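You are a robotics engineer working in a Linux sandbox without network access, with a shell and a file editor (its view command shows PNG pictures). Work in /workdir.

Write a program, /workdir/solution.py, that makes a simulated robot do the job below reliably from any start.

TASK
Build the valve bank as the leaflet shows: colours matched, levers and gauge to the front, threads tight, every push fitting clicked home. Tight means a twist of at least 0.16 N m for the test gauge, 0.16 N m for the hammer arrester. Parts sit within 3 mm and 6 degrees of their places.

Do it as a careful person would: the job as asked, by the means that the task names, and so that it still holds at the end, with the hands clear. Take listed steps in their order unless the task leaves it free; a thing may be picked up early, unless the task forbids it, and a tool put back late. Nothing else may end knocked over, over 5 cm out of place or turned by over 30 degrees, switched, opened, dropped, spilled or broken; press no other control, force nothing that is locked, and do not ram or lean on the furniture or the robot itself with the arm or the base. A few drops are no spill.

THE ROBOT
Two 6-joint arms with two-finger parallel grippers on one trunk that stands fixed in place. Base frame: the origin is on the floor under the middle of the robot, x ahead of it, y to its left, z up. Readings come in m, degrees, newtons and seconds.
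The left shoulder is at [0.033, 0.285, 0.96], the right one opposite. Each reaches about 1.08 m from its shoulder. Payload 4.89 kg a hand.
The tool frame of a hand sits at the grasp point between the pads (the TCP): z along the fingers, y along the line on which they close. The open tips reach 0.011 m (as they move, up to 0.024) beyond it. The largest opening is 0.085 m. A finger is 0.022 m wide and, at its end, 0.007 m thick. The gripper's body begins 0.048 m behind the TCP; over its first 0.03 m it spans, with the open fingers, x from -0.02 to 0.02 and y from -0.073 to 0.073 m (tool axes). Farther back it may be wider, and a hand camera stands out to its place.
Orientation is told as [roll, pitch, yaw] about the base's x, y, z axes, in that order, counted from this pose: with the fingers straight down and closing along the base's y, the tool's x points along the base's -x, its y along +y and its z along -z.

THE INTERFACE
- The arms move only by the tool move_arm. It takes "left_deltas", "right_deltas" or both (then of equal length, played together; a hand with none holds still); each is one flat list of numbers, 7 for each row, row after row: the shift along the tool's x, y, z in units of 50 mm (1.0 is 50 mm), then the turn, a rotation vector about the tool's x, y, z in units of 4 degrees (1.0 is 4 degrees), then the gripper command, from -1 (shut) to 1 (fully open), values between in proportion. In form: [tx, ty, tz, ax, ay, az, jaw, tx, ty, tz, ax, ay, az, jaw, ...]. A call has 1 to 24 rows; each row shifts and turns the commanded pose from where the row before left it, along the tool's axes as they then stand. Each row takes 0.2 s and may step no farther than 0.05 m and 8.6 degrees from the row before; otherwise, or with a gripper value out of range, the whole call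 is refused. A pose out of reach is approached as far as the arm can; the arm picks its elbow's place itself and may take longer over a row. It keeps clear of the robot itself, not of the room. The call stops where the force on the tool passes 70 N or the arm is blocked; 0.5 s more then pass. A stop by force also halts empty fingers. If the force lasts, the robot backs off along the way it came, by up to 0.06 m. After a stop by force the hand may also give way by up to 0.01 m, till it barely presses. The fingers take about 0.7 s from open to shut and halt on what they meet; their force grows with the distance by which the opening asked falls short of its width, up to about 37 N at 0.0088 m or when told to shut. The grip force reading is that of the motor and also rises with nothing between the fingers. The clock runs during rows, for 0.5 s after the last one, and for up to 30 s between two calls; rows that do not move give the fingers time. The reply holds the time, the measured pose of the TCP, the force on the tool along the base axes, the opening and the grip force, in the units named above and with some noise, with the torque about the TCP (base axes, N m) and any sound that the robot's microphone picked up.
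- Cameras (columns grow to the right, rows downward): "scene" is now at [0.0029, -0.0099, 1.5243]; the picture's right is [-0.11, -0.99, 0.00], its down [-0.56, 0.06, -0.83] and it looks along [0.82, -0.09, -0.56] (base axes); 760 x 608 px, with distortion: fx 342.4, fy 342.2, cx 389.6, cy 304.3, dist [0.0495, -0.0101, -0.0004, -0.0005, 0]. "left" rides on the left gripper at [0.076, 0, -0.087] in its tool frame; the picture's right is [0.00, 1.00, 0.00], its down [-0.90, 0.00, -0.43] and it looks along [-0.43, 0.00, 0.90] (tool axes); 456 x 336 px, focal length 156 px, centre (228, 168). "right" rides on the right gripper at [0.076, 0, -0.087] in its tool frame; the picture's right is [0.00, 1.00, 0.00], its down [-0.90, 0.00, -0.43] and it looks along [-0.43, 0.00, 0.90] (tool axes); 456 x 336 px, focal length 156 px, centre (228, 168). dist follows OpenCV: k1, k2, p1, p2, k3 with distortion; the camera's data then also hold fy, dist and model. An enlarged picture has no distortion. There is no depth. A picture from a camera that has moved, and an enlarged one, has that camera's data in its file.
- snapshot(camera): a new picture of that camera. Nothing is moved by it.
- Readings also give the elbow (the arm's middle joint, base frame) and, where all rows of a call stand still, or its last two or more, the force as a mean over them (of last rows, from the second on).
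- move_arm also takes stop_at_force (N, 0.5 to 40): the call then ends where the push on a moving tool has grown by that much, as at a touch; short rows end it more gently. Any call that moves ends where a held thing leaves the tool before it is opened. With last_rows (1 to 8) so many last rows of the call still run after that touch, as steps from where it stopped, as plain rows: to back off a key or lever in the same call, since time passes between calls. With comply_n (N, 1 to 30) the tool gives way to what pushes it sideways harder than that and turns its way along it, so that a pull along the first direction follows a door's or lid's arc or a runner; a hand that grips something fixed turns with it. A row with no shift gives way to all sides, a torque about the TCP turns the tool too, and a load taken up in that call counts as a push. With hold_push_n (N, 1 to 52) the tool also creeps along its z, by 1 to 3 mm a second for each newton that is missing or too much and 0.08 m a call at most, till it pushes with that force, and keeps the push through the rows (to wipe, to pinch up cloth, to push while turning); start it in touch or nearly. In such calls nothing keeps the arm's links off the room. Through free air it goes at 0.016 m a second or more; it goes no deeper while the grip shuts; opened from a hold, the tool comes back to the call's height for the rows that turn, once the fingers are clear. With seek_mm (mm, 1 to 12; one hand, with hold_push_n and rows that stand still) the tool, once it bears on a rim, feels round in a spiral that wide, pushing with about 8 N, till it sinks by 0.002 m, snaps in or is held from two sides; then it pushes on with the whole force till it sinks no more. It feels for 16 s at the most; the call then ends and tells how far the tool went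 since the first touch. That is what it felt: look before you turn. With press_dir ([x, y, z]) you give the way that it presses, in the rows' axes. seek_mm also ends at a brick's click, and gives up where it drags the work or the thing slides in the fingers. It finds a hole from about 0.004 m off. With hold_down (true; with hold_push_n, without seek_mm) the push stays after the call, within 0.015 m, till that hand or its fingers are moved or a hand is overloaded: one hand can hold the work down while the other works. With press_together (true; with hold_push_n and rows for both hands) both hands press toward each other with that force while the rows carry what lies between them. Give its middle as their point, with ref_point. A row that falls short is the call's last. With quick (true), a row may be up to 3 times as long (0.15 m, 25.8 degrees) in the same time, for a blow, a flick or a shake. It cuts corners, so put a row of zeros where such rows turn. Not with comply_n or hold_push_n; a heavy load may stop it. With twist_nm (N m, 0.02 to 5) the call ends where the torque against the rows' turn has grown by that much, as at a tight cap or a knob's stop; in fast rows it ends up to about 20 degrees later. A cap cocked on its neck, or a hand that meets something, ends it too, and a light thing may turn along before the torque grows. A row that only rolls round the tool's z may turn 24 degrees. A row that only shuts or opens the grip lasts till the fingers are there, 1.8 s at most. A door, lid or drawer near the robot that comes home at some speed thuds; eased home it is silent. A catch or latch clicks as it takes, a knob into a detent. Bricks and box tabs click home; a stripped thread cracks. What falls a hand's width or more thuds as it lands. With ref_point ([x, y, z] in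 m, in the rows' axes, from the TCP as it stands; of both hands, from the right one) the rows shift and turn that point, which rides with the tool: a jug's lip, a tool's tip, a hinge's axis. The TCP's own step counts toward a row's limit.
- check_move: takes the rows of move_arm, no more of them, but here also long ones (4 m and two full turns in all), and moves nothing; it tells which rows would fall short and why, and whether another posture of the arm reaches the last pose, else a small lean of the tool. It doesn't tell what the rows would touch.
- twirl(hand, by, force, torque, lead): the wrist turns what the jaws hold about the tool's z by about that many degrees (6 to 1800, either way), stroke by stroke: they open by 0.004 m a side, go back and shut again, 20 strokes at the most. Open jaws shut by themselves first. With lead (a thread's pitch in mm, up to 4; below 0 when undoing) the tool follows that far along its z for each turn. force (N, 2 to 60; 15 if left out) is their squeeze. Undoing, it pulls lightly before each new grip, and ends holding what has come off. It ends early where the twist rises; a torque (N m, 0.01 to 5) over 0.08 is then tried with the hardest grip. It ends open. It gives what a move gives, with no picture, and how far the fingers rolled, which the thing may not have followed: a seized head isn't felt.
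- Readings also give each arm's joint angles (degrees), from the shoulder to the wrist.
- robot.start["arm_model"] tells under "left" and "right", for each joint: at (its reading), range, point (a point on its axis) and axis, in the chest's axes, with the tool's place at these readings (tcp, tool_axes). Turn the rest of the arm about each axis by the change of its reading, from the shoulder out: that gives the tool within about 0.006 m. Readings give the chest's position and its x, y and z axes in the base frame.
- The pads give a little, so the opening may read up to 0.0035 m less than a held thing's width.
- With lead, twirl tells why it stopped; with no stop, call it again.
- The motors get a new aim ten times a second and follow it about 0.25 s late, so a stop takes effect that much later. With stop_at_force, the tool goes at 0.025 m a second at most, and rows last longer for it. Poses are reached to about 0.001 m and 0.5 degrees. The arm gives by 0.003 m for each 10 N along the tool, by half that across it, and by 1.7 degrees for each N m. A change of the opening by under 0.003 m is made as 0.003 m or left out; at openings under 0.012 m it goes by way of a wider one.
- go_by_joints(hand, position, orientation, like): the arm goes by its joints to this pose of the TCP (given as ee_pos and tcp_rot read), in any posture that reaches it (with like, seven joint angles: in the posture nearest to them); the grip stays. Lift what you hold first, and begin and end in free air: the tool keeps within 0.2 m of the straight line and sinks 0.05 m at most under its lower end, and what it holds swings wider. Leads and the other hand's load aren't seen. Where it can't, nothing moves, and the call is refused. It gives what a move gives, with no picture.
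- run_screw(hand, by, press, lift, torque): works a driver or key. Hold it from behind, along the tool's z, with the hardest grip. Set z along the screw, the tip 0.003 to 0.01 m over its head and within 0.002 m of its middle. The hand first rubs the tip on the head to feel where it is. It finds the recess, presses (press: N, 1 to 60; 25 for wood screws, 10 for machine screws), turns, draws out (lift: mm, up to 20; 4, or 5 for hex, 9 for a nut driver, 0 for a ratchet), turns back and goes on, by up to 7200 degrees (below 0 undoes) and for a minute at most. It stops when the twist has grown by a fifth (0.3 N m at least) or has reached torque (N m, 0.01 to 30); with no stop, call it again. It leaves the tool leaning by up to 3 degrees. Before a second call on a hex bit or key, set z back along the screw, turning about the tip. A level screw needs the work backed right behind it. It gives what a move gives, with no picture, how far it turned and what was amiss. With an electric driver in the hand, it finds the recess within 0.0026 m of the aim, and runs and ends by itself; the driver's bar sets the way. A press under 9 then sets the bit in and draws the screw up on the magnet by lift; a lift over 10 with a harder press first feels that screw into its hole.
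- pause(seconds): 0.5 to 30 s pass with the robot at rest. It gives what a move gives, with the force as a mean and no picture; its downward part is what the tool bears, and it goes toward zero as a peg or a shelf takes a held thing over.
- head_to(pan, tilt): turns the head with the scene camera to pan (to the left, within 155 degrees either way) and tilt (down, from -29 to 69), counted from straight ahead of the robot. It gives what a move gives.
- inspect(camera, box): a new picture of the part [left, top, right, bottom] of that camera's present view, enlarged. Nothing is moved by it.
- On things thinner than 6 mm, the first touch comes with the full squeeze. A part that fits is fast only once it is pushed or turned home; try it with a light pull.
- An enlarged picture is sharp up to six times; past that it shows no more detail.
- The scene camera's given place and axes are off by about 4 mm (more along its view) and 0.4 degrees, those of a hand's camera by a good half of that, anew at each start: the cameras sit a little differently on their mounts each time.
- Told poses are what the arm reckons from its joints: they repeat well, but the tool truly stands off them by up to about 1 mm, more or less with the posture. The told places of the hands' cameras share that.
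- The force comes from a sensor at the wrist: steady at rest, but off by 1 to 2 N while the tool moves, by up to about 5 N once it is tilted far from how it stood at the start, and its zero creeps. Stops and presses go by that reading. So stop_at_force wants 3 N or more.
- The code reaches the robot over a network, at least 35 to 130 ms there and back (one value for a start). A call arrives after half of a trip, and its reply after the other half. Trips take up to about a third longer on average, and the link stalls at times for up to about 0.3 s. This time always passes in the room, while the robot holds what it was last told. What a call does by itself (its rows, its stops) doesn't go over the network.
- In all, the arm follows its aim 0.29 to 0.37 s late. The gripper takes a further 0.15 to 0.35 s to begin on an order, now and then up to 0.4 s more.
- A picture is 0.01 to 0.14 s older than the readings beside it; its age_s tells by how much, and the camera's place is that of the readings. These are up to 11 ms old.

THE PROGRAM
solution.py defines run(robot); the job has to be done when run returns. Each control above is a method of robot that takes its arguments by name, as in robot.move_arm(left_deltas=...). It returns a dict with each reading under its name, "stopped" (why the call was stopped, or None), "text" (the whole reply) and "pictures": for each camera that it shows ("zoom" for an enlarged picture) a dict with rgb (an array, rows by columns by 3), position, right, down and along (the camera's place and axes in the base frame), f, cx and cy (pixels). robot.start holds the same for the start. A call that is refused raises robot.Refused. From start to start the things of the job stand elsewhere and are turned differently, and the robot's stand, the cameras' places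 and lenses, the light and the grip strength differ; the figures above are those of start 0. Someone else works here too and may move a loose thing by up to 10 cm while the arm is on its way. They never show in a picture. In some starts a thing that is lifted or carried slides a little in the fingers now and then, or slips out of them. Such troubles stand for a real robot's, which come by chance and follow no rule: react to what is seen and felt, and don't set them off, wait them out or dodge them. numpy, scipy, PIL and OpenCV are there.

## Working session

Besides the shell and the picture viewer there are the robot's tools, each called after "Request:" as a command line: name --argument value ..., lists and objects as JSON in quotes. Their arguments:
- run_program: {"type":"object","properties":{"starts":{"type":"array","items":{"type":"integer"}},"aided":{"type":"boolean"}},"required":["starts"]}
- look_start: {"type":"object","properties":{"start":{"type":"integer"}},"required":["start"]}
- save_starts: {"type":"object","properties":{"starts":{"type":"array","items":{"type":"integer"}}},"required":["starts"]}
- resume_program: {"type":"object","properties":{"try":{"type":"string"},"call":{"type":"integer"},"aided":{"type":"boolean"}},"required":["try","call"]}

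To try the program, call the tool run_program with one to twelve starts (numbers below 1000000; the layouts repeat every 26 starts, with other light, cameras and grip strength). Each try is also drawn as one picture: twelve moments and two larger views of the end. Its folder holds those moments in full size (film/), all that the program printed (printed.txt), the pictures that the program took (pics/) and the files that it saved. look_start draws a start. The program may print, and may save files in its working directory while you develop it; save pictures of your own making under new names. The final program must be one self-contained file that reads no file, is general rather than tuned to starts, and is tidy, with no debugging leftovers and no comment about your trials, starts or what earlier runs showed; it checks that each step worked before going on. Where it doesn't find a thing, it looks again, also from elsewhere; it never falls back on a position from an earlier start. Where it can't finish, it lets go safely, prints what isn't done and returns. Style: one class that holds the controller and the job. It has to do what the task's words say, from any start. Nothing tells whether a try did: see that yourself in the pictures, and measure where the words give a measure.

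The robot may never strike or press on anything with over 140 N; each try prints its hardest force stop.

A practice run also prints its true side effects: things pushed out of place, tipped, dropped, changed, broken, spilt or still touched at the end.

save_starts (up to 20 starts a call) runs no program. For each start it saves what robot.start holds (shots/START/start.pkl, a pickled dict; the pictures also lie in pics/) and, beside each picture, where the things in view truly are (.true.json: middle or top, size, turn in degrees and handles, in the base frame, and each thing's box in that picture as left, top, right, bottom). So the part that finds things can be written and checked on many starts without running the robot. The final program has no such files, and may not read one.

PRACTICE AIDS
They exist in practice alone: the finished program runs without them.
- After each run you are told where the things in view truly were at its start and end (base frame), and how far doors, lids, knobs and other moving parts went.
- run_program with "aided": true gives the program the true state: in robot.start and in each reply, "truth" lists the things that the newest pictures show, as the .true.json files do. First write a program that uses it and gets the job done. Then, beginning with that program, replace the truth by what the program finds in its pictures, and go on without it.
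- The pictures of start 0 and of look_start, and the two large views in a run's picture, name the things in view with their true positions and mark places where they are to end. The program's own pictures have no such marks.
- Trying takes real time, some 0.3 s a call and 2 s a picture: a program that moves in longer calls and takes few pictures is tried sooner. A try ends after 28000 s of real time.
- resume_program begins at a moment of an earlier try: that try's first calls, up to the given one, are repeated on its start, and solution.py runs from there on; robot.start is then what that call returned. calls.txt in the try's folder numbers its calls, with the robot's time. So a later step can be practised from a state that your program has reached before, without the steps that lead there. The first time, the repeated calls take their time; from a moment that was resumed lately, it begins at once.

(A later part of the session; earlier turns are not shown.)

```bash
cd /workdir/dev && wc -l p*.py && cat build.sh && cat p7*.py | sed -n 1,420p
```

```text
   197 p1_geom.py
   106 p2_arm.py
   169 p3_see.py
    96 p4_parts.py
   306 p5_find.py
   354 p6_plan.py
   591 p7_robot.py
   307 p8_dev.py
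  2126 total
#!/bin/bash
# usage: build.sh [final] ["extra python line" ...]
cd /workdir/dev
if [ "$1" = final ]; then cat p1_geom.py p2_arm.py p3_see.py p4_parts.py p5_find.py p6_plan.py p7_robot.py > ../solution.py
else cat p1_geom.py p2_arm.py p3_see.py p4_parts.py p5_find.py p6_plan.py p7_robot.py p8_dev.py > ../solution.py; for l in "$@"; do echo "$l" >> ../solution.py; done; fi
python3 -m py_compile ../solution.py && wc -l ../solution.py


# ---------------------------------------------------------------- the robot and its job

PARTS = [seat.name for step in leaflet_steps(np.eye(4)) for seat in step]
CAMERA_PLAY = {"scene": [4, 4, 6, 0.4, 0.4, 0.4], **dict.fromkeys(HANDS, [2.5, 2.5, 3, 0.25, 0.25, 0.25])}
GIVE = 0.5 * MM  # how far the arm yields to a newton along the tool


class Trouble(Exception):
    """A step did not turn out as it should."""


class Defeat(Exception):
    """The job can't be finished."""


class ValveBank:
    """Drives the robot and builds the valve bank."""

    def __init__(self, robot):
        self.robot, self.readings, self.snapped = robot, robot.start, False
        self.opening, self.held = dict.fromkeys(HANDS, FULL_OPENING), dict.fromkeys(HANDS)
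        self.aim, self.rests = {hand: self.pose(hand) for hand in HANDS}, dict.fromkeys(HANDS, 1)
        self.cameras = {name: Record(mount=np.eye(4), grey=None, play=CAMERA_PLAY[name], wide=picture)
                        for name, picture in robot.start["pictures"].items()}
        for hand in HANDS:
            self.cameras[hand].place = inverse(self.pose(hand)) @ told_pose(self.cameras[hand].wide)
        self.site, self.steps, self.vain_searches, self.attempt = None, [], 0, None
        self.fixtures, self.loose, self.last_seen, self.shifted = [], [], {}, set()

    # -------- readings

    def pose(self, hand):
        axes = Rotation.from_euler("xyz", self.readings[f"{hand}_tcp_rot"], degrees=True).as_matrix()
        return frame(self.readings[f"{hand}_ee_pos"], axes @ DOWN)

    def force(self, hand):
        return np.array(self.readings.get(f"{hand}_mean force", self.readings[f"{hand}_force"]))

    def twist(self, hand):
        return self.readings[f"{hand}_moment"][2]

    def width(self, hand):
        return self.readings[f"{hand}_gripper_width"]

    # -------- what is where

    def built(self):
        return [seat for step in self.steps for seat in step if seat.state != "empty"]

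    def in_hand(self, hand):
        part = self.held[hand]
        return [placed(part.name, part.body, self.pose(hand) @ inverse(part.grasp.pose))] if part else []

    def standing(self, but=None):
        """Everything that stands on the table."""
        return [thing for thing in self.fixtures + self.built() + self.loose if thing is not but]

    def obstacles(self, hand, but=None):
        """Everything that a hand has to keep clear of."""
        partner = other(hand)
        arm = placed(partner, gripper(round(self.width(partner) / MM)), self.pose(partner))
        return self.standing(but) + [arm] + self.in_hand(partner)

    def missing(self):
        """The names of the parts whose whereabouts are unknown."""
        known = Counter(part.name for part in self.built() + self.loose + list(filter(None, self.held.values())))
        return list((Counter(PARTS) - known).elements())

    # -------- moving

    def call(self, control, **arguments):
        try:
            self.readings = getattr(self.robot, control)(**arguments)
        except self.robot.Refused as refusal:
            raise Trouble(f"{control} was refused: {refusal}") from refusal
        self.snapped |= any(sound in str(self.readings.get("heard")) for sound in ("snap", "click"))

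    def play(self, paths, **options):
        """Move each hand through its list of poses. Gives the reason if the move was stopped."""
        count, stopped = max(map(len, paths.values())), None
        for first in range(0, count, 24):
            rows, ends = {}, {}
            for hand, path in paths.items():
                poses = [self.aim[hand]] + (path + path[-1:] * (count - len(path)))[first:first + 24]
                jaw, ends[hand] = 2 * min(1, self.opening[hand] / FULL_OPENING) - 1, poses[-1]
                rows[f"{hand}_deltas"] = np.ravel([[*(inverse(a) @ b)[:3, 3] / 0.05, *rotation_between(a, b) / 4, jaw]
                                                   for a, b in zip(poses, poses[1:])]).tolist()
            self.call("move_arm", **rows, **options)
            self.aim.update(ends)
            stopped = self.readings["stopped"]
            for hand in paths if stopped or "hold_push_n" in options else ():
                self.aim[hand], self.rests[hand] = self.pose(hand), 0
            if "left the tool" in str(stopped):
                self.call("pause", seconds=1.5)
            self.mind_grips()
            if stopped:
                break
        return stopped

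    def mind_grips(self):
        for hand, part in self.held.items():
            if part and self.width(hand) < 5 * MM:
                self.last_seen[part.name] = middle_of(self.in_hand(hand)[0])
                self.held[hand] = None
                raise Trouble(f"the {part.name} slipped out of the fingers")

    def reckon(self, hand):
        """A hand in free air comes to rest round about its aim, so each rest tells more of where that aim is."""
        self.rests[hand] = 1 if differ(self.aim[hand], self.pose(hand), 2.5 * MM, 1.5) else self.rests[hand] + 1
        self.aim[hand] = blend(self.aim[hand], self.pose(hand), max(0.3, 1 / self.rests[hand]))

    def glide(self, hand, goal, pace=0.02, **options):
        """Move a hand in a straight line. Gives the reason if the move was stopped."""
        return self.play({hand: line(self.aim[hand], goal, pace)}, **options)

    def settle(self, hand, goal, reach=0.02):
        """Bring a hand to a near pose, exactly so for the point that lies reach beyond its TCP."""
        for _ in range(3):
            if self.play({hand: line(self.aim[hand], goal, 0.015) + [goal]}):
                raise Trouble(f"the {hand} hand was stopped near its goal")
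            self.reckon(hand)
            if not differ(self.pose(hand) @ shift(z=reach), goal @ shift(z=reach), 0.9 * MM, 0.9):
                return

    def travel(self, hand, goal, opening=FULL_OPENING):
        """Move a hand to a far pose, round whatever is in the way. Empty fingers take this opening."""
        part = self.held[hand]
        if not part:
            self.opening[hand] = opening
        span = self.width(hand) if part else opening
        path = way_to(hand, self.aim[hand], goal, span, self.obstacles(hand), part)
        if path is None:
            raise Trouble(f"the {hand} hand has no clear way")
        if self.play({hand: path}):
            raise Trouble(f"the {hand} hand was stopped on its way")
        self.reckon(hand)

    def park(self, *hands):
        """Take hands out of the way of each other and of the head's view."""
        for hand in hands:
            goal = frame((0.45, 0.41 * SIDE[hand], 1.3), DOWN)
            if np.linalg.norm(self.pose(hand)[:3, 3] - goal[:3, 3]) > 0.03:
                self.travel(hand, goal)

    def set_fingers(self, hand, opening):
        self.opening[hand] = opening
        self.play({hand: [self.aim[hand]]})

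    def let_go(self, hand, opening, back):
        """Open the fingers and draw the hand back."""
        self.held[hand] = None
        self.set_fingers(hand, opening)
        if self.glide(hand, frame(back) @ self.aim[hand]):
            raise Trouble(f"the {hand} hand was stopped as it drew back")
        self.reckon(hand)

    # -------- looking

    def enlargement(self, name, spot, radius):
        """A picture of one camera that shows this far to either side of a spot."""
        wide = self.cameras[name].wide
        eye = self.pose(name) @ self.cameras[name].place if name in HANDS else told_pose(wide)
        x, y, z = carry(inverse(eye), spot)
        size = np.array(wide["rgb"].shape[1::-1])
        half = size / 2 * np.clip(2 * wide["f"] * radius / z / size[0], 1 / 6, 1)
        middle = np.clip([wide["cx"] + wide["f"] * x / z, wide["cy"] + wide["f"] * y / z], half, size - half)
        box = np.round([*middle - half, *middle + half]).astype(int).tolist()
        return self.robot.inspect(camera=name, box=box)["pictures"]["zoom"]

    def glance(self, name, spot, radius):
        """A view round a spot, blind where the robot itself shows."""
        view = make_view(self.enlargement(name, spot, radius), self.cameras[name])
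        for hand in HANDS:
            shade(view.blind, view, gripper(round(self.width(hand) / MM)).solids, self.pose(hand), 3)
        return view

    def overview(self, pan=0, tilt=42):
        """The head's view of the whole table, with both hands parked."""
        self.park(*HANDS)
        self.call("head_to", pan=pan, tilt=tilt)
        self.cameras["scene"].wide = self.robot.snapshot(camera="scene")["pictures"]["scene"]
        tiles = [self.enlargement("scene", (0.815, y, 0.76), 0.29) for y in (0.44, 0.09, -0.24, -0.56)]
        return make_view(joined(tiles), self.cameras["scene"])

    def worktop(self, spot=None, radius=9):
        """The corners of the patch of the table round a spot on which things may be."""
        middle = np.zeros(3) if spot is None else carry(inverse(self.site), spot)
        corners = [middle + radius * heading(a) for a in range(0, 360, 45)]
        return carry(self.site, np.clip(corners, (-0.19, -0.59, 0), (0.42, 0.59, 0)))

    def find_manifold(self):
        """Find the manifold and, by it, how each camera sits on its mount. Gives the head's view."""
        ahead = np.array([(x, y, TABLE) for x in (0.6, 1.1) for y in (-0.6, 0.6)])
        for pan, tilt in ((0, 42), (8, 38), (-8, 46)):
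            overview = self.overview(pan, tilt)
            rough = search("manifold", MANIFOLD, [overview], [], ahead)
            if rough and rough.trust > 0.5:
                break
        else:
            raise Trouble("the manifold was not found")
        views = []
        for roll, height in ((-110, 0.19), (0, 0.16), (110, 0.19)):
            goals = {h: rolled(h, carry(rough.pose, (-0.01, 0.15 * SIDE[h], height)), -Z, roll) for h in HANDS}
            if self.play({h: route(h, self.aim[h], goals[h]) + [goals[h]] * 2 for h in HANDS}):
                raise Trouble("the hands were stopped over the manifold")
            views += [self.glance(h, carry(rough.pose, (-0.01, 0.12 * SIDE[h], 0.03)), 0.18) for h in HANDS]
        guesses = [shift(x * MM, y * MM) @ rough.pose for x, y in itertools.product((-16, -8, 0, 8, 16), repeat=2)]
        pose = max((fit(MANIFOLD, g, views, [20, 20, 0.01, 0.01, 0.01, 3], (6, 4, 3)) for g in guesses), key=lambda f: f[1])[0]
        pose, _ = calibrate(MANIFOLD, pose, views, (7, 6, 5, 4, 3, 2, 1.5))
        overview.camera.mount = inverse(overview.told) @ pose @ inverse(rough.pose) @ overview.told
        self.site, confirmed = calibrate(MANIFOLD, pose, [overview] + views, (3, 2, 2, 1.5, 1, 0.8))
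        if np.median(confirmed) < 0.4:
            raise Trouble("the cameras don't agree on the manifold")
        bare = carry(self.site, [(x, y, 0) for x in (-0.16, -0.13, -0.1, -0.08, 0.09, 0.11) for y in np.arange(-0.45, 0.2, 0.01)])
        for camera in self.cameras.values():
            camera.grey = np.median(np.vstack([tones_at(v, bare) for v in [overview] + views if v.camera is camera]), axis=0)
        overview.paints = {}
        return overview

    def survey(self, view):
        """Note the boards and the leaflet, and add the missing parts that the head's view shows. Gives those parts."""
        self.fixtures = [placed("manifold", MANIFOLD, self.site), placed("wall", WALL, self.site)]
        for name, body in (("rack", RACK), ("holder", HOLDER), ("leaflet", LEAFLET)):
            self.fixtures += filter(None, [find_fixture(name, body, view, self.fixtures + self.built(), self.worktop())])
        found = find_parts(self.missing(), [view], self.standing(), self.worktop())
        self.loose += found
        return found

    def examine(self, spot, radius=0.07):
        """Look at a patch of the table from two sides and take stock of the parts on it."""
        hands = sorted(HANDS, key=lambda h: np.linalg.norm(shoulder(h) - spot))
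        plans = ((h, lookouts(h, self.cameras[h].place, spot, self.standing())) for h in hands)
        hand, poses = next(((h, poses) for h, poses in plans if len(poses) == 2), (None, None))
        if hand is None:
            return
        self.park(other(hand))
        views = []
        for pose in poses[::1 if posture(hand, self.pose(hand)).roll < 0 else -1]:
            self.travel(hand, pose)
            views.append(self.glance(hand, spot, radius + 0.025))

        def apart(part):
            return np.linalg.norm((middle_of(part) - spot)[:2])

        expected = [part for part in self.loose if apart(part) < radius]
        self.loose = [part for part in self.loose if apart(part) >= radius]
        found = find_parts(self.missing(), views, self.standing(), self.worktop(spot, radius), expected, least=0.75)
        self.loose += found
        for part in expected:
            self.last_seen[part.name] = middle_of(part)
            free = all(gap(part.body, part.pose, t.body, t.pose) > -2 * MM for t in found)
            if apart(part) > radius / 2 and free and part.name in self.missing():
                self.loose.append(part)

    def find_missing(self, *names):
        """Search for those of some parts that are missing: with the head, and then patch by patch with the hands."""
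        def wanted():
            return [name for name in self.missing() if name in names]

        for part in self.survey(self.overview()) if wanted() else ():
            self.examine(middle_of(part))
        spots = list(carry(self.site, [(x, y, 0.02) for x in (-0.1, 0.06, 0.22) for y in np.linspace(-0.5, 0.5, 7)]))
        rack = next((middle_of(t) for t in self.fixtures if t.name == "rack"), self.site[:3, 3])
        while spots and wanted():
            likely = self.last_seen.get(wanted()[0], rack)
            spots.sort(key=lambda spot: np.linalg.norm(spot - likely))
            self.examine(spots.pop(0), 0.115)

    def locate(self, name):
        """A loose part of this name, freshly seen from close by."""
        for _ in range(4):
            self.find_missing(name)
            spot = next((middle_of(part) for part in self.loose if part.name == name), None)
            if spot is None:
                self.vain_searches += 1
                break
            self.examine(spot)
            for part in self.loose:
                if part.name == name and np.linalg.norm(middle_of(part) - spot) < 0.035:
                    return part
        raise (Defeat if self.vain_searches > 2 else Trouble)(f"the {name} was not found")

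    def look_at_held(self, hand, views, offset=np.eye(4)):
        """Measure how a part sits in the fingers. Tells whether it has stayed about where it was in them."""
        part, tool = self.held[hand], offset @ self.pose(hand)
        before, pads, fits = part.grasp.pose, tip_reach(self.width(hand)) - 0.01, []
        for x, z, pitch in itertools.product((0, -4, 4, -8, 8), (0, -4, 4, 8), (0, -10, 10)):
            guess = tool @ shift(x * MM, 0, pads + z * MM) @ turn(Y, pitch) @ shift(z=-pads) @ inverse(before)
            pose, confirmed = fit(part.body, guess, views, [2, 2, 2, 3, 3, 3], (3, 2, 1.3, 0.8))
            fits.append((confirmed - 0.05 * any((x, z, pitch)), pose))
        pose, confirmed = refit(part.name, max(fits, key=lambda f: f[0])[1], views, [1, 1, 1, 1.5, 1.5, 1.5])
        if confirmed < 0.3:
            self.put_aside(hand)
            raise Trouble(f"the {part.name} could not be made out in the hand")
        part.grasp.pose = inverse(unspun(part.name, pose, tool @ inverse(before))) @ tool
        return not differ(before, part.grasp.pose, 3 * MM, 4)

    def look_at_bank(self, hand, spot, but=None):
        """Views of a spot on the bank by a hand and by the head, made to agree on where the bank is.
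        Also gives the shift from where the hand is told to be to where it stands against the bank."""
        views = [self.glance(hand, spot, 0.075), self.glance("scene", spot, 0.1)]
        bank = self.fixtures[:1] + [seat for seat in self.built() if seat is not but]
        shifts = [register(view, bank, self.in_hand(hand) + [but] * bool(but)) for view in views]
        return views, shifts[0]

    # -------- taking, passing on and laying down

    def take(self, hand, part, grasp, goal):
        """Go in from the standoff and shut the fingers on a part."""
        self.settle(hand, goal @ shift(z=-STANDOFF + 0.01))
        self.glide(hand, goal, stop_at_force=5)
        if (inverse(goal) @ self.pose(hand))[2, 3] < -2 * MM:
            self.glide(hand, goal @ shift(z=-STANDOFF))
            raise Trouble(f"the fingers met something at the {part.name}")
        opening = self.opening[hand]
        self.set_fingers(hand, 0)
        if abs(self.width(hand) - grasp.width) > 4 * MM:
            self.let_go(hand, opening, -STANDOFF * goal[:3, 2])
            raise Trouble(f"the fingers did not shut properly on the {part.name}")
        self.held[hand] = Record(name=part.name, body=part.body, grasp=Record(pose=grasp.pose, width=grasp.width, cost=0))

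    def pick(self, stance, part):
        hand, self.attempt = stance.hand, stance.grasp
        self.park(other(hand))
        self.travel(hand, stance.tool @ shift(z=-STANDOFF), stance.opening)
        view = self.glance(hand, middle_of(part), 0.06)
        part.pose, confirmed = fit(part.body, part.pose, [view], [2, 2, 0.4, 0.5, 0.5, 2], blockers=self.standing(part))
        if confirmed < 0.4:
            raise Trouble(f"the {part.name} is no longer where it was")
        self.take(hand, part, stance.grasp, part.pose @ stance.twin @ stance.grasp.pose)
        self.loose = [thing for thing in self.loose if thing is not part]
        if self.glide(hand, shift(z=STANDOFF) @ self.aim[hand], 0.01):
            raise Trouble(f"the {part.name} did not come up freely")

    def hand_over(self, link):
        """Pass the held part to the hand and grasp of a link."""
        taker, giver, place = link.hand, link.before.hand, link.meeting.place
        part, self.attempt = self.held[giver], link.grasp
        self.park(taker)
        self.travel(giver, place.tool)
        self.travel(taker, place.taker @ shift(z=-STANDOFF), link.grasp.width + 0.014)
        if self.look_at_held(giver, [self.glance(hand, middle_of(self.in_hand(giver)[0]), 0.06) for hand in HANDS]):
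            self.take(taker, part, link.grasp, self.in_hand(giver)[0].pose @ link.meeting.twin @ link.grasp.pose)
            self.let_go(giver, part.grasp.width + 0.014, -0.06 * self.pose(giver)[:3, 2])

    def put_aside(self, hand):
        """Lay the held part down on a free spot in front of the manifold."""
        part = self.held[hand]
        options = set_downs(hand, part, self.site, self.standing())
        stance = easiest(options, self.standing())
        if stance is None:
            stance = Record(tool=rolled(hand, carry(self.site, (-0.12, 0, 0.07)), -Z, 0), opening=FULL_OPENING, back=Z)
        self.park(other(hand))
        self.travel(hand, shift(z=HOVER) @ stance.tool)
        self.glide(hand, shift(z=-0.05) @ stance.tool, stop_at_force=4)
        self.loose += self.in_hand(hand)
        self.let_go(hand, stance.opening, STANDOFF * stance.back)

    def move_aside(self, part):
        """Take a part from where it is to a free spot, if it can be picked up. Tells whether it could."""
        stance = easiest(picks_of(part), self.standing(part))
        if stance:
            self.pick(stance, part)
            self.put_aside(stance.hand)
        return stance is not None

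    def clear_spot(self, spot):
        """Look at a spot and move aside the part that is there. Tells whether one was moved."""
        self.examine(spot)
        return any(self.move_aside(part) for part in self.loose if np.linalg.norm(middle_of(part) - spot) < 0.02)

    def fetch(self, seat):
        """Pick a part up for a seat, or else make that possible by moving it or what is in the way."""
        part = self.locate(seat.name)
        links = links_of(plan_chain(picks_of(part), seat, self.site[:3, 3], self.standing(part)))
        roundabout = len(links) > 1 and part.pose[2, 2] > 0.9 and seat.joint == "push" and id(seat) not in self.shifted
        if links and not roundabout:
            return self.pick(links[0].pick, part)
        self.shifted.add(id(seat))
        if not self.move_aside(part) and not any(map(self.clear_spot, hindrances(part, self.fixtures + self.built(), self.loose))):
            raise Trouble(f"the {seat.name} can't be picked up")

    # -------- fitting

    def mount(self, stance, seat):
        """Bring the held part over its seat, line it up by sight and put it in."""
        hand, part = stance.hand, self.held[stance.hand]
        part.grasp.pose = stance.twin @ part.grasp.pose
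        self.park(other(hand))
        self.travel(hand, shift(z=seat.travel + HOVER) @ stance.tool)
        views, offset = self.look_at_bank(hand, carry(seat.pose, (seat.travel + HOVER / 2) * Z))
        if not self.look_at_held(hand, views, offset):
            return
        home = inverse(offset) @ seat.pose @ part.grasp.pose
        self.settle(hand, shift(z=seat.travel + 2.5 * MM) @ home, -part.grasp.pose[2, 3] / home[2, 2])
        rest = self.force(hand)
        self.snapped = False
        self.glide(hand, shift(z=-2 * MM) @ home, 0.004, stop_at_force=4)
        if self.pose(hand)[2, 3] - home[2, 3] > seat.travel - 3 * MM:
            self.glide(hand, shift(z=seat.travel + HOVER) @ home)
            raise Trouble(f"the {seat.name} landed on the rim of its seat")
        seat.state, seat.fast = "set", False
        try:
            if seat.joint == "screw":
                self.screw_in(hand, seat, home)
            else:
                self.push_in(hand, home, rest, 45 if seat.clicks else 8)
                seat.fast = self.snapped or not seat.clicks
        finally:
            self.let_go(hand, stance.opening, (seat.travel + HOVER) * Z)

    def push_in(self, hand, home, rest, limit):
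        """Push down in small steps, yielding sideways, till something snaps, the fingers slide or the force is at its limit."""
        for _ in range(24):
            load, left = self.force(hand) - rest, self.pose(hand)[2, 3] - home[2, 3]
            if self.snapped and left < 2 * MM or left < -3 * MM or load[2] > limit:
                break
            self.play({hand: [frame([*load[:2] * GIVE / 4, -2.4 * MM]) @ self.aim[hand]]})
```

```bash
cd /workdir/dev && sed -n 420,600p p7_robot.py
```

```text
            self.play({hand: [frame([*load[:2] * GIVE / 4, -2.4 * MM]) @ self.aim[hand]]})
        self.glide(hand, shift(z=max(0, self.force(hand)[2] - rest[2] - 2) * GIVE) @ self.aim[hand])

    def screw_in(self, hand, seat, home):
        """Turn a part in by half turns till the twist rises, then in small steps till it is tight."""
        start = aimed([*seat.pose[:2, 3], home[2, 3] + 2 * MM], -Z, home[:3, 0])
        rest, turned, tightening = self.twist(hand), 0, 0
        for _ in range(70):
            if turned > (188 if tightening else 90):
                part, self.held[hand] = self.held[hand], None
                self.set_fingers(hand, 2 * part.body.half[1] + 0.022)
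                self.play({hand: [self.aim[hand] @ turn(Z, -a) for a in np.linspace(20, 180, 9)]})
                turned = turned - 180 if tightening else 0
                self.settle(hand, wound(seat, start, turned))
                self.set_fingers(hand, 0)
                self.held[hand] = part
            if tightening:
                before = self.twist(hand) - rest
                self.play({hand: [wound(seat, self.aim[hand], 2 if before < 0.25 else 1)]})
                tightening += 1
                if before > 0.14 and self.twist(hand) - rest > min(before + 0.14, 0.6) or tightening > 40:
                    break
            else:
                stroke = [wound(seat, self.aim[hand], a) for a in np.linspace(0, 180, 23)[1:]]
                tightening = int(bool(self.play({hand: stroke}, hold_push_n=4, twist_nm=0.12)))
            turned = (rotation_between(start, self.pose(hand))[2] + 45) % 360 - 45
        seat.fast = self.twist(hand) - rest > 0.2

    def press(self, seat):
        """Push a part home from above with the fingertips."""
        top, opening = seat.body.corners[:, 2].max(), 0.012 if kind_of(seat.name) == "valve" else 0
        grasps = [Record(pose=grasp_at(top, azimuth, tilt, tip_reach(opening)), width=opening)
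                  for azimuth in range(0, 360, 30) for tilt in spread(0, 8, 16)]
        options = [s for hand in HANDS for grasp in grasps for s in stances(hand, grasp, seat, "push")]
        for stance in options:
            stance.cost += angle(stance.tool[:3, 2], -Z) / 4
        stance = easiest(options, self.standing(seat))
        if stance is None:
            raise Trouble(f"no hand can press on the {seat.name}")
        hand = stance.hand
        self.park(other(hand))
        self.travel(hand, shift(z=seat.travel + 0.01) @ stance.tool, opening)
        self.settle(hand, shift(z=seat.travel) @ stance.tool)
        rest, self.snapped = self.force(hand), False
        self.glide(hand, shift(z=-4 * MM) @ stance.tool, 0.004, stop_at_force=4)
        self.push_in(hand, stance.tool, rest, 55)
        seat.fast = True
        self.let_go(hand, opening, STANDOFF * Z)
        self.set_fingers(hand, FULL_OPENING)

    def turn_home(self, seat, pose):
        """Take hold again of a part that sits in this pose, to screw it tight or to swivel its front to the front."""
        seen = Record(**{**vars(seat), "pose": pose})
        options = [s for hand in HANDS for grasp in grasps_of(kind_of(seat.name)) for s in stances(hand, grasp, seen, "screw")]
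        stance = easiest(options, self.standing(seat))
        if stance is None:
            raise Trouble(f"no hand can turn the {seat.name}")
        hand = stance.hand
        self.park(other(hand))
        self.travel(hand, stance.tool @ shift(z=-STANDOFF), stance.opening)
        goal = inverse(self.look_at_bank(hand, middle_of(seat), seat)[1]) @ stance.tool
        self.take(hand, seat, stance.grasp, goal)
        try:
            if seat.joint == "screw":
                self.screw_in(hand, seat, goal)
            else:
                self.glide(hand, wound(seat, self.aim[hand], rotation_between(seat.pose, pose)[2]))
        finally:
            self.let_go(hand, stance.opening, STANDOFF * Z)

    def check(self, seat):
        """See whether a part sits home in its seat, from more sides if in doubt, and set it right if it doesn't."""
        hand = min(HANDS, key=lambda h: np.linalg.norm(self.pose(h)[:3, 3] - seat.pose[:3, 3]))
        views = self.look_at_bank(hand, middle_of(seat), seat)[0]
        pose = seated_pose(seat, views, self.standing(seat))
        if pose is None or differ(seat.pose, pose, 2 * MM, 3.5):
            for lookout in lookouts(hand, self.cameras[hand].place, middle_of(seat), self.standing()):
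                self.travel(hand, lookout)
                views.append(self.look_at_bank(hand, middle_of(seat), seat)[0][0])
            pose = seated_pose(seat, views, self.standing(seat))
        if pose is None:
            seat.state, self.last_seen[seat.name] = "empty", middle_of(seat)
            raise Trouble(f"the {seat.name} is not on its seat")
        if seat.clicks and (not seat.fast or pose[2, 3] - seat.pose[2, 3] > 1.8 * MM):
            self.press(seat)
        elif not seat.fast or seat.clicks and abs(rotation_between(seat.pose, pose)[2]) > 3.5:
            self.turn_home(seat, pose)
        elif differ(seat.pose, pose, 2.8 * MM, 5.5):
            raise Trouble(f"the {seat.name} sits askew")
        else:
            seat.state = "done"

    # -------- the job

    def prepare(self):
        """Find all parts, and bring forward the small ones that would be hard to get at once the bank stands before them."""
        bank = self.fixtures + [seat for step in self.steps[:-1] for seat in step]
        for _ in range(4):
            try:
                self.withdraw()
                self.find_missing(*PARTS)
                spots = [middle_of(part) for part in self.loose if part.name in ("cover", "stop")
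                         and getattr(easiest(picks_of(part), bank), "cost", np.inf) > 2.5]
                if not spots:
                    return
                for spot in spots:
                    self.clear_spot(spot)
            except Trouble as trouble:
                print(f"Trying again, as {trouble}.")

    def advance(self, seat):
        """Do the next thing that brings a seat nearer to being filled."""
        hand = next((h for h in HANDS if self.held[h]), None)
        if seat.state == "set":
            return self.check(seat)
        if hand is None:
            return self.fetch(seat)
        holding = Record(hand=hand, grasp=self.held[hand].grasp, cost=0)
        wanted = self.held[hand].name == seat.name
        links = links_of(plan_chain([holding], seat, self.site[:3, 3], self.standing())) if wanted else []
        if not links:
            self.put_aside(hand)
        elif len(links) > 1:
            self.hand_over(links[1])
        else:
            self.mount(links[0].stance, seat)

    def complete(self, step):
        """Fill the seats of a step, beginning with parts that stand upright. A seat that gives trouble waits its turn."""
        upright = {part.name for part in self.loose if part.pose[2, 2] > 0.9}
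        queue = sorted(step, key=lambda seat: seat.name not in upright)
        for _ in range(20 + 10 * len(step)):
            queue = [seat for seat in queue if seat.state != "done"]
            if not queue:
                return
            try:
                self.attempt = None
                self.advance(queue[0])
            except Trouble as trouble:
                print(f"Trying again, as {trouble}.")
                queue[0].failed_grasps += filter(None, [self.attempt])
                if queue[0].state == "empty" and not any(self.held.values()):
                    queue.append(queue.pop(0))
        raise Trouble(f"the {queue[0].name} could not be fitted")

    def build(self):
        try:
            overview = self.find_manifold()
            self.steps = leaflet_steps(self.site)
            self.survey(overview)
            self.prepare()
            for step in self.steps:
                self.complete(step)
        except (Trouble, Defeat) as trouble:
            print(f"Giving up, as {trouble}.")
        self.withdraw()
        undone = [seat.name for step in self.steps for seat in step if seat.state != "done"] if self.steps else PARTS
        print(f"Not done: {', '.join(undone)}." if undone else "The valve bank is built.")

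    def withdraw(self):
        """Lay down whatever is still held and take the hands away."""
        for hand in HANDS:
            try:
                if self.held[hand]:
                    self.put_aside(hand)
                self.park(hand)
            except Trouble as trouble:
                print(f"The {hand} hand could not withdraw, as {trouble}.")


def run(robot):
    ValveBank(robot).build()
```

```bash
cd /workdir/dev && cat p6_plan.py
```

```text
# ---------------------------------------------------------------- room for the arms

CRUISE = 0.1  # the least height over the table at which an empty hand travels
CARRY = 0.04  # the same for a hand with a part, which so has little way to fall
STANDOFF = 0.045  # how far back a hand waits before it goes in to grasp
HOVER = 0.03  # how far over its seat a part is looked at


def room(hand, pose, opening, things, held=None, enough=0.012):
    """The gaps that a hand, its arm and what it holds leave to the table and to each of some things."""
    bodies = [(gripper(round(opening / MM)), pose)] + ([(held.body, pose @ inverse(held.grasp.pose))] if held else [])
    middles, radii = arm_spheres(hand, pose)
    gaps = [min((middles[:, 2] - radii).min(), *(carry(p, body.corners)[:, 2].min() for body, p in bodies)) - TABLE]
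    for thing in things:
        if thing.name in HANDS:
            others, sizes = arm_spheres(thing.name, thing.pose)
            least = (np.linalg.norm(middles[:, None] - others, axis=2) - radii[:, None] - sizes).min() - 0.02
        elif (middles[:, 2] - radii).min() < thing.pose[2, 3] + 2 * thing.body.half.max() + enough:
            least = (clearance(thing.body, carry(inverse(thing.pose), middles)) - radii).min()
        else:
            least = enough
        gaps.append(min(least, *(gap(body, p, thing.body, thing.pose, enough) for body, p in bodies)))
    return np.minimum(gaps, enough)


def crowding(gaps):
    """What it costs to work with these gaps."""
    return np.inf if gaps.min() < 0.8 * MM else 3 * (np.maximum(0, 1 - gaps / (8 * MM)) ** 2).sum()


def strain(hand, *poses):
    """What it costs to reach all these poses, which is more near the arm's limits."""
    slack = np.min([posture(hand, pose).slack for pose in poses], axis=0)
    return np.where(slack < 5, np.inf, 2 * np.maximum(0, 1 - slack / 30) ** 2)[()]


def low_way(hand, start, goal, gaps):
    """A way that passes low over each thing in its course and climbs only where it has to."""
    poses = [start] + route(hand, start, goal, 0.02)
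    rises = []
    for pose in poses:
        least = CARRY - gaps(pose, things=[], enough=np.inf)[0]
        rises.append(next((up for up in least + np.arange(0, 0.3, 0.01) if gaps(shift(z=up) @ pose).min() >= 0.02), least))
    rises[0], rises[-1] = max(0, rises[0]), max(0, rises[-1])
    spots = np.array(poses)[:, :3, 3]
    apart = np.linalg.norm(spots[:, None, :2] - spots[:, :2], axis=2)
    heights = (spots[:, 2] + rises - 2 * np.maximum(0, apart - 0.02)).max(1)
    stations = [start] + [shift(z=z - pose[2, 3]) @ pose for pose, z in zip(poses, heights)] + [goal]
    legs = [line(a, b, 0.025, 8) for a, b in zip(stations, stations[1:])]
    return sum(legs[:-1], []) + legs[-2][-1:] + legs[-1] + [goal]


def high_ways(hand, start, goal, gaps):
    """Ways that go up, across and down, the lower ones first. They rest at their corners."""
    def raised(pose, rise, inward):
        lowest = pose[2, 3] - gaps(pose, things=[], enough=np.inf)[0]
        up = max(0, max(lowest + CRUISE, min(start[2, 3], goal[2, 3])) + rise - pose[2, 3])
        return frame(up * (Z + inward * unit((shoulder(hand) - pose[:3, 3]) * [1, 1, 0]))) @ pose

    leaving, arriving = ([pose @ shift(z=-back) for back in (0, 0.08)] for pose in (start, goal))
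    for rise, first, last, inward in itertools.product((0, 0.03, 0.06, 0.1, 0.14, 0.19, 0.25, 0.32), leaving, arriving, (0, 0.5, 1.2)):
        stations = [start, first, raised(first, rise, inward), raised(last, rise, inward), last, goal]
        legs = [route(hand, a, b) for a, b in zip(stations, stations[1:]) if not np.allclose(a, b)]
        yield [pose for leg in legs for pose in leg + leg[-1:]] + [goal]


def way_to(hand, start, goal, opening, things, held=None):
    """The lowest clear way from one tool pose to another, as a list of poses, or None."""
    gaps = functools.partial(room, hand, opening=opening, things=things, held=held, enough=0.02)
    needed = np.minimum(gaps(start), gaps(goal)) - 1.5 * MM
    for path in itertools.chain([low_way(hand, start, goal, gaps)] if held else [], high_ways(hand, start, goal, gaps)):
        if posture(hand, np.array(path)).slack.min() > min(2, posture(hand, start).slack - 2):
            halves = [frame((a[:3, 3] + b[:3, 3]) / 2, b[:3, :3]) for a, b in zip([start] + path, path)]
            if all((gaps(pose) >= needed).all() for pose in path + halves):
                return path
    return None


def lookouts(hand, mount, spot, things):
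    """Two tool poses from which a hand's camera sees a spot well, one from each side, or fewer."""
    away, poses = unit((spot - shoulder(hand)) * [1, 1, 0]), []
    marks = spot + 0.012 * np.vstack([np.eye(3), -np.eye(3)[:2]])
    for side in (-1, 1):
        options = []
        for tilt, distance, roll in itertools.product((0, 15, 30, 45), (0.11, 0.14, 0.18, 0.22), (60, 100, 25, 140)):
            z = away * np.sin(np.radians(tilt)) - Z * np.cos(np.radians(tilt))
            options.append((tilt / 30 + distance * 12 + abs(roll - 70) / 50, rolled(hand, spot - distance * z, z, side * roll)))
        least, best = np.inf, None
        for cost, pose in sorted(options, key=lambda option: option[0]):
            cost += strain(hand, pose)
            if cost < least and room(hand, pose, FULL_OPENING, things, enough=0.02).min() >= 0.02:
                eye = (pose @ mount)[:3, 3]
                hidden = [hides(t.body, carry(inverse(t.pose), marks), carry(inverse(t.pose), eye)) for t in things]
                cost += 4 * np.any(hidden, axis=0).mean()
                if cost < least:
                    least, best = cost, pose
        poses += [best] * (best is not None)
    return poses


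# ---------------------------------------------------------------- grasps, and chains of them from table to seat

def family(width, cost, heights, azimuths, tilts, depths=(0.016,), before=(np.eye(4),), aside=0):
    """Grasps as grasp_at gives them, with heights in mm, moved aside along the closing line and then by each of before."""
    return [Record(pose=at @ grasp_at(height * MM, azimuth, tilt, depth) @ shift(y=aside * np.sign(180 - azimuth)),
                   width=width * MM, cost=cost + 120 * (depth - depths[0]))
            for at, height, azimuth, tilt, depth in itertools.product(before, heights, azimuths, tilts, depths)]


def low_grasps(width, floor):
    """Grasps from above on a low round part, with the lowest corner of the pads at a height (mm) near its axis."""
    grasps = []
    for tilt in spread(0, 8, 16, 24, 30, 36, 42, 48, 56):
        slant = np.sin(np.radians(abs(tilt)))
        inset = min(11, 2.2 / max(slant, 0.01))
        pose = grasp_at((floor + inset * slant) * MM, 0, tilt, tip_reach(width * MM)) @ shift(x=np.sign(tilt) * (inset - 11) * MM)
        grasps.append(Record(pose=pose, width=width * MM, cost=0))
    return grasps


def spread(*angles):
    return sorted({sign * a for a in angles for sign in (-1, 1)})


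@functools.lru_cache(maxsize=None)
def grasps_of(kind):
    """The ways to hold a kind of part. For a round part only those at azimuth 0 are listed."""
    top, side, bottom = spread(0, 8, 16, 24, 32, 42), spread(60, 75, 90, 105, 120), spread(150, 180)
    if kind == "gauge":
        rim = [shift(z=0.0455) @ turn(X, a) for a in range(0, 360, 15)]
        grasps = (family(22, 0, [45.5], (90, 270), range(-135, 136, 15), (0.022, 0.03, 0.036))
                  + family(50, 0, [0], (0, 180), (45, 60, 75, 90, 105, 120, 135), (0.017, 0.020), rim))
    elif kind == "valve":
        along, across = [a + b for a in (0, 180) for b in (-18, 0, 18)], [a + b for a in (90, 270) for b in (-20, 0, 20)]
        grasps = (family(25.2, 0, [46], along, top) + family(27, 0.3, (12, 28), along, side + bottom)
                  + family(37.5, 0.8, [28], across, side, (0.013, 0.015), aside=5 * MM)
                  + family(37.5, 1.5, [42], across, top, aside=5 * MM)
                  + family(25.2, 1, [2], range(0, 360, 15), spread(90, 115), (0.016, 0.019)))
    elif kind == "arrester":
        grasps = (family(26.6, 0, [74], [0], top) + family(26.6, 0, (42, 52, 62), [0], side, (0.016, 0.020))
                  + family(26.6, 0.5, (33, 72, 80), [0], side, (0.016, 0.020)))
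    elif kind == "tube":
        grasps = family(16, 0, [58], [0], top) + family(16, 0.3, (15, 26, 37), [0], side, (0.019, 0.021))
    elif kind == "stop":
        grasps = low_grasps(25.3, 6) + family(25.3, 1, [10], [0], side + bottom, (0.018,))
    else:
        grasps = low_grasps(25.1, 2.5) + family(25.1, 1, [11], [0], side, (0.018,))
    if kind in ("valve", "tube", "stop", "cover"):
        length = 2 * body_of(kind).half[2]
        ends = [shift(z=length / 2) @ turn(Z, a) @ turn(X, 90) for a in (range(0, 360, 15) if kind == "valve" else [0])]
        grasps += family(length / MM, 2.5, [0], [0], spread(90), [tip_reach(length) - 0.006], ends)
    return [g for g in grasps if all(gap(gripper(round(g.width / MM) + 4), g.pose @ shift(z=-back), body_of(kind), np.eye(4), 0) == 0
                                     for back in (0, 0.012, 0.024))]


@functools.lru_cache(maxsize=None)
def symmetries(kind, step):
    """The turns that leave a kind of part as it is."""
    turns = [np.eye(4)] if has_front(kind) else [turn(Z, a) for a in range(0, 360, step)]
    if kind in ("tube", "cover"):
        turns += [end_for_end(body_of(kind)) @ t for t in turns]
    return np.array(turns)


def cheapest(options, extra, count):
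    """The few options with the least cost, after adding an extra that is slow to work out."""
    chosen = []
    for option in sorted(options, key=lambda o: o.cost):
        if option.cost >= (chosen[-1].cost if len(chosen) == count else np.inf):
            break
        option.cost += extra(option)
        if option.cost < np.inf:
            chosen = sorted(chosen + [option], key=lambda o: o.cost)[:count]
    return chosen


def wound(seat, tool, degrees):
    """A tool pose turned clockwise about a seat's axis."""
    return seat.pose @ turn(Z, -degrees) @ inverse(seat.pose) @ tool


def stances(hand, grasp, thing, purpose):
    """The ways in which an arm can reach a grasp on a part, either where it lies or in its seat."""
    twins = symmetries(kind_of(thing.name), 15)
    tools = thing.pose @ twins @ grasp.pose
    lean = np.degrees(np.arccos(np.clip(-tools[:, 2, 2], -1, 1)))
    usable = lean <= {"pick": 62, "push": 45, "screw": 20}[purpose]
    if not usable.any():
        return []
    twins, tools, lean = twins[usable], tools[usable], lean[usable]
    if purpose == "pick":
        reached = [tools @ shift(z=-STANDOFF), shift(z=STANDOFF) @ tools]
    else:
        reached = [shift(z=thing.travel + HOVER) @ tools]
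        reached += [wound(thing, tools, degrees) for degrees in range(10, 191, 10) if purpose == "screw"]
    costs = lean / 2 if purpose == "screw" else (lean / 35) ** 2
    costs = costs + strain(hand, tools, *reached) + abs(posture(hand, tools).roll) / 400
    return [Record(hand=hand, grasp=grasp, twin=twin, tool=tool, cost=cost, back=-tool[:3, 2] if purpose == "pick" else Z)
            for twin, tool, cost in zip(twins, tools, costs) if cost < np.inf]


def picks_of(part):
    return [s for hand in HANDS for grasp in grasps_of(kind_of(part.name)) for s in stances(hand, grasp, part, "pick")]


def tightness(stance, things):
    """What the things round a stance add to its cost. Chooses how far the fingers open there."""
    least, width = np.inf, stance.grasp.width
    shut = crowding(room(stance.hand, stance.tool, width, things))
    for extra in (0.018, 0.012, 0.007) if shut < np.inf else ():
        gaps = np.min([room(stance.hand, frame(stance.back * way) @ stance.tool, width + extra, things)
                       for way in (0, 0.02, STANDOFF)], axis=0)
        cost = (shut + crowding(gaps)) / 2 + 60 * (0.018 - extra)
        if cost < least:
            least, stance.opening = cost, width + extra
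        if crowding(gaps) < shut + 0.3:
            break
    return least


def easiest(options, things):
    """The stance that costs least among the things round it, or None."""
    return next(iter(cheapest(options, lambda stance: tightness(stance, things), 1)), None)


def hindrances(part, fixed, loose):
    """The places of the loose things that are in the way of the best grasp on a part, the worst first."""
    stance, others = easiest(picks_of(part), fixed), [thing for thing in loose if thing is not part]
    if stance is None:
        return []
    gaps = np.min([room(stance.hand, frame(way * stance.back) @ stance.tool, stance.opening, others)[1:]
                   for way in (0, 0.02, STANDOFF)], axis=0)
    return [middle_of(others[i]) for i in np.argsort(gaps) if gaps[i] < 5 * MM]


def set_downs(hand, part, site, things):
    """The stances in which a held part comes to rest on the freest spots in front of the manifold."""
    spots = carry(site, [(x, y, 0) for x in (-0.14, -0.12) for y in np.arange(-0.45, 0.45, 0.03)])
    free = np.min([clearance(t.body, carry(inverse(t.pose), spots + 0.01 * Z)) for t in things], axis=0)
    costs = 60 * np.maximum(0, 0.07 - free) + 4 * abs(spots[:, 1] - 0.08 * SIDE[hand])
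    rests, options = resting_poses(part.name), []
    if part.name in PORTS:  # these can't stand on their stems; if need be they are let go nearly flat
        rests = [(turn(Y, tilt) @ turn(Z, roll), range(0, 360, 15)) for tilt in (90, 58) for roll in range(0, 360, 180)]
    for spot, (rank, (rest, headings)) in itertools.product(np.argsort(costs)[:3], enumerate(rests)):
        poses = np.array([frame(spots[spot]) @ turn(Z, h) @ frame(-carry(rest, part.body.middle)) @ rest for h in headings])
        for pose in grounded(part.body, poses, [], 0):
            for stance in stances(hand, part.grasp, placed(part.name, part.body, pose), "pick"):
                stance.cost += costs[spot] + 3 * rank + 2 * pose[0, 2]
                stance.tool = shift(z=MM) @ stance.tool
                options.append(stance)
    return options


def meeting(kind, giver, given, taken, site, things):
    """Where and how the other hand best takes a part over, or None. Given and taken are the two grasps."""
    pairs = []
    for twin in symmetries(kind, 45):
        relative = inverse(given.pose) @ twin @ taken.pose
        apart = angle(relative[:3, 2], Z)
        if apart > 55:
            pairs.append(Record(twin=twin, relative=relative, cost=(max(0, apart - 90) / 60) ** 2))

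    def squeeze(pair):
        giving, taking = (gripper(round(g.width / MM) + 14) for g in (given, taken))
        return crowding(np.array([min(gap(giving, np.eye(4), taking, pair.relative @ shift(z=back), 0.008)
                                      for back in (0, -0.02, -0.045))]))

    places = [(shift(site[0] + ahead, 0, TABLE + height) @ turn(Y, -pitch) @ turn(Z, swivel), 20 * (height - 0.06 - ahead - 0.1))
              for pitch, swivel, ahead, height in itertools.product((0, 25, 50, 75), spread(0, 25, 50), (-0.1, -0.12, -0.14), (0.06, 0.085, 0.12, 0.18, 0.26))] if pairs else []
    held = Record(body=body_of(kind), grasp=given)

    def reach(pair):
        inner = aimed(carry(inverse(given.pose), [0, 0, 0.03]), Z + pair.relative[:3, 2] + 0.01 * X, Z - pair.relative[:3, 2])
        tools = np.array([p for p, _ in places]) @ aimed(np.zeros(3), -Z, -SIDE[giver] * Y) @ inverse(inner)
        takers = tools @ pair.relative
        costs = (strain(giver, tools, tools @ shift(z=-0.06)) + strain(other(giver), takers, takers @ shift(z=-0.07))
                 + [cost for _, cost in places])
        options = [Record(tool=tool, taker=taker, cost=cost) for tool, taker, cost in zip(tools, takers, costs)]

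        def cramped(option):
            giving = placed(giver, gripper(round(given.width / MM)), option.tool)
            clear = (room(giver, option.tool, given.width + 0.014, things, held, 0.02).min() >= 0.02
                     and room(other(giver), option.taker, taken.width + 0.014, things, None, 0.02).min() >= 0.02
                     and room(other(giver), option.taker, taken.width, [giving]).min() > 0)
            return 0 if clear else np.inf

        pair.place = next(iter(cheapest(options, cramped, 1)), None)
        return pair.place.cost if pair.place else np.inf

    return next(iter(cheapest(cheapest(pairs, squeeze, 3), reach, 1)), None)


def plan_chain(starts, seat, site, things):
    """The cheapest chain of grasps that brings a part to its seat, handing it over where need be, or None.
    A start is a stance to pick it up by, or just the hand and grasp that hold it. Each later link has
    its hand and grasp, the meeting at which it begins and the link before it; the last has its stance."""
    kind, toll = kind_of(seat.name), 9
    relays = [g for g in grasps_of(kind) if abs(g.pose[2, 2]) < 0.55 and g.cost < 0.4 and g.width < 0.03][::3]
    queue, order, settled, endings, givers = [], itertools.count(), set(), {}, [0] * 4

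    def still_to_pay(hand, grasp):
        if (hand, id(grasp)) not in endings:
            endings[hand, id(grasp)] = stances(hand, grasp, seat, seat.joint)
        return min([s.cost for s in endings[hand, id(grasp)]], default=toll)

    def price(grasp):
        failures = sum(f.width == grasp.width and not differ(f.pose, grasp.pose, 0.01, 25) for f in seat.failed_grasps)
        return grasp.cost + 4 * max(0, failures - 1)

    def queue_up(step, link, ahead):
        if link.cost + ahead < np.inf:
            heapq.heappush(queue, (link.cost + ahead, next(order), step, link))

    for start in starts:
        link = Record(hand=start.hand, grasp=start.grasp, cost=start.cost + price(start.grasp), before=None, pick=start)
        queue_up("pick" if hasattr(start, "tool") else "hold", link, still_to_pay(link.hand, link.grasp))
    while queue:
        _, _, step, link = heapq.heappop(queue)
        key = link.hand, id(link.grasp)
        if step == "done":
            return link
        if step == "seat":
            link.cost += tightness(link.stance, things)
            queue_up("done", link, 0)
        elif key in settled:
            continue
        elif step == "hold":
            settled.add(key)
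            for stance in endings[key]:
                queue_up("seat", Record(**{**vars(link), "cost": link.cost + stance.cost, "stance": stance}), 0)
            depth = len(links_of(link))
            if givers[depth] < (0, 24, 12, 0)[depth]:
                givers[depth] += 1
                queue_up("give", Record(hand=link.hand, grasp=None, cost=link.cost, giver=link), toll)
        elif step == "give":
            taker = other(link.hand)
            for grasp in grasps_of(kind):
                if still_to_pay(taker, grasp) < toll or not link.giver.before and any(grasp is g for g in relays):
                    queue_up("meet", Record(hand=taker, grasp=grasp, cost=link.cost + toll + price(grasp), before=link.giver),
                             still_to_pay(taker, grasp))
        else:
            if step == "pick":
                link.cost += tightness(link.pick, things)
            else:
                link.meeting = meeting(kind, link.before.hand, link.before.grasp, link.grasp, site, things)
                link.cost += link.meeting.cost if link.meeting else np.inf
            queue_up("hold", link, still_to_pay(link.hand, link.grasp))
    return None


def links_of(link):
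    return links_of(link.before) + [link] if link else []
```

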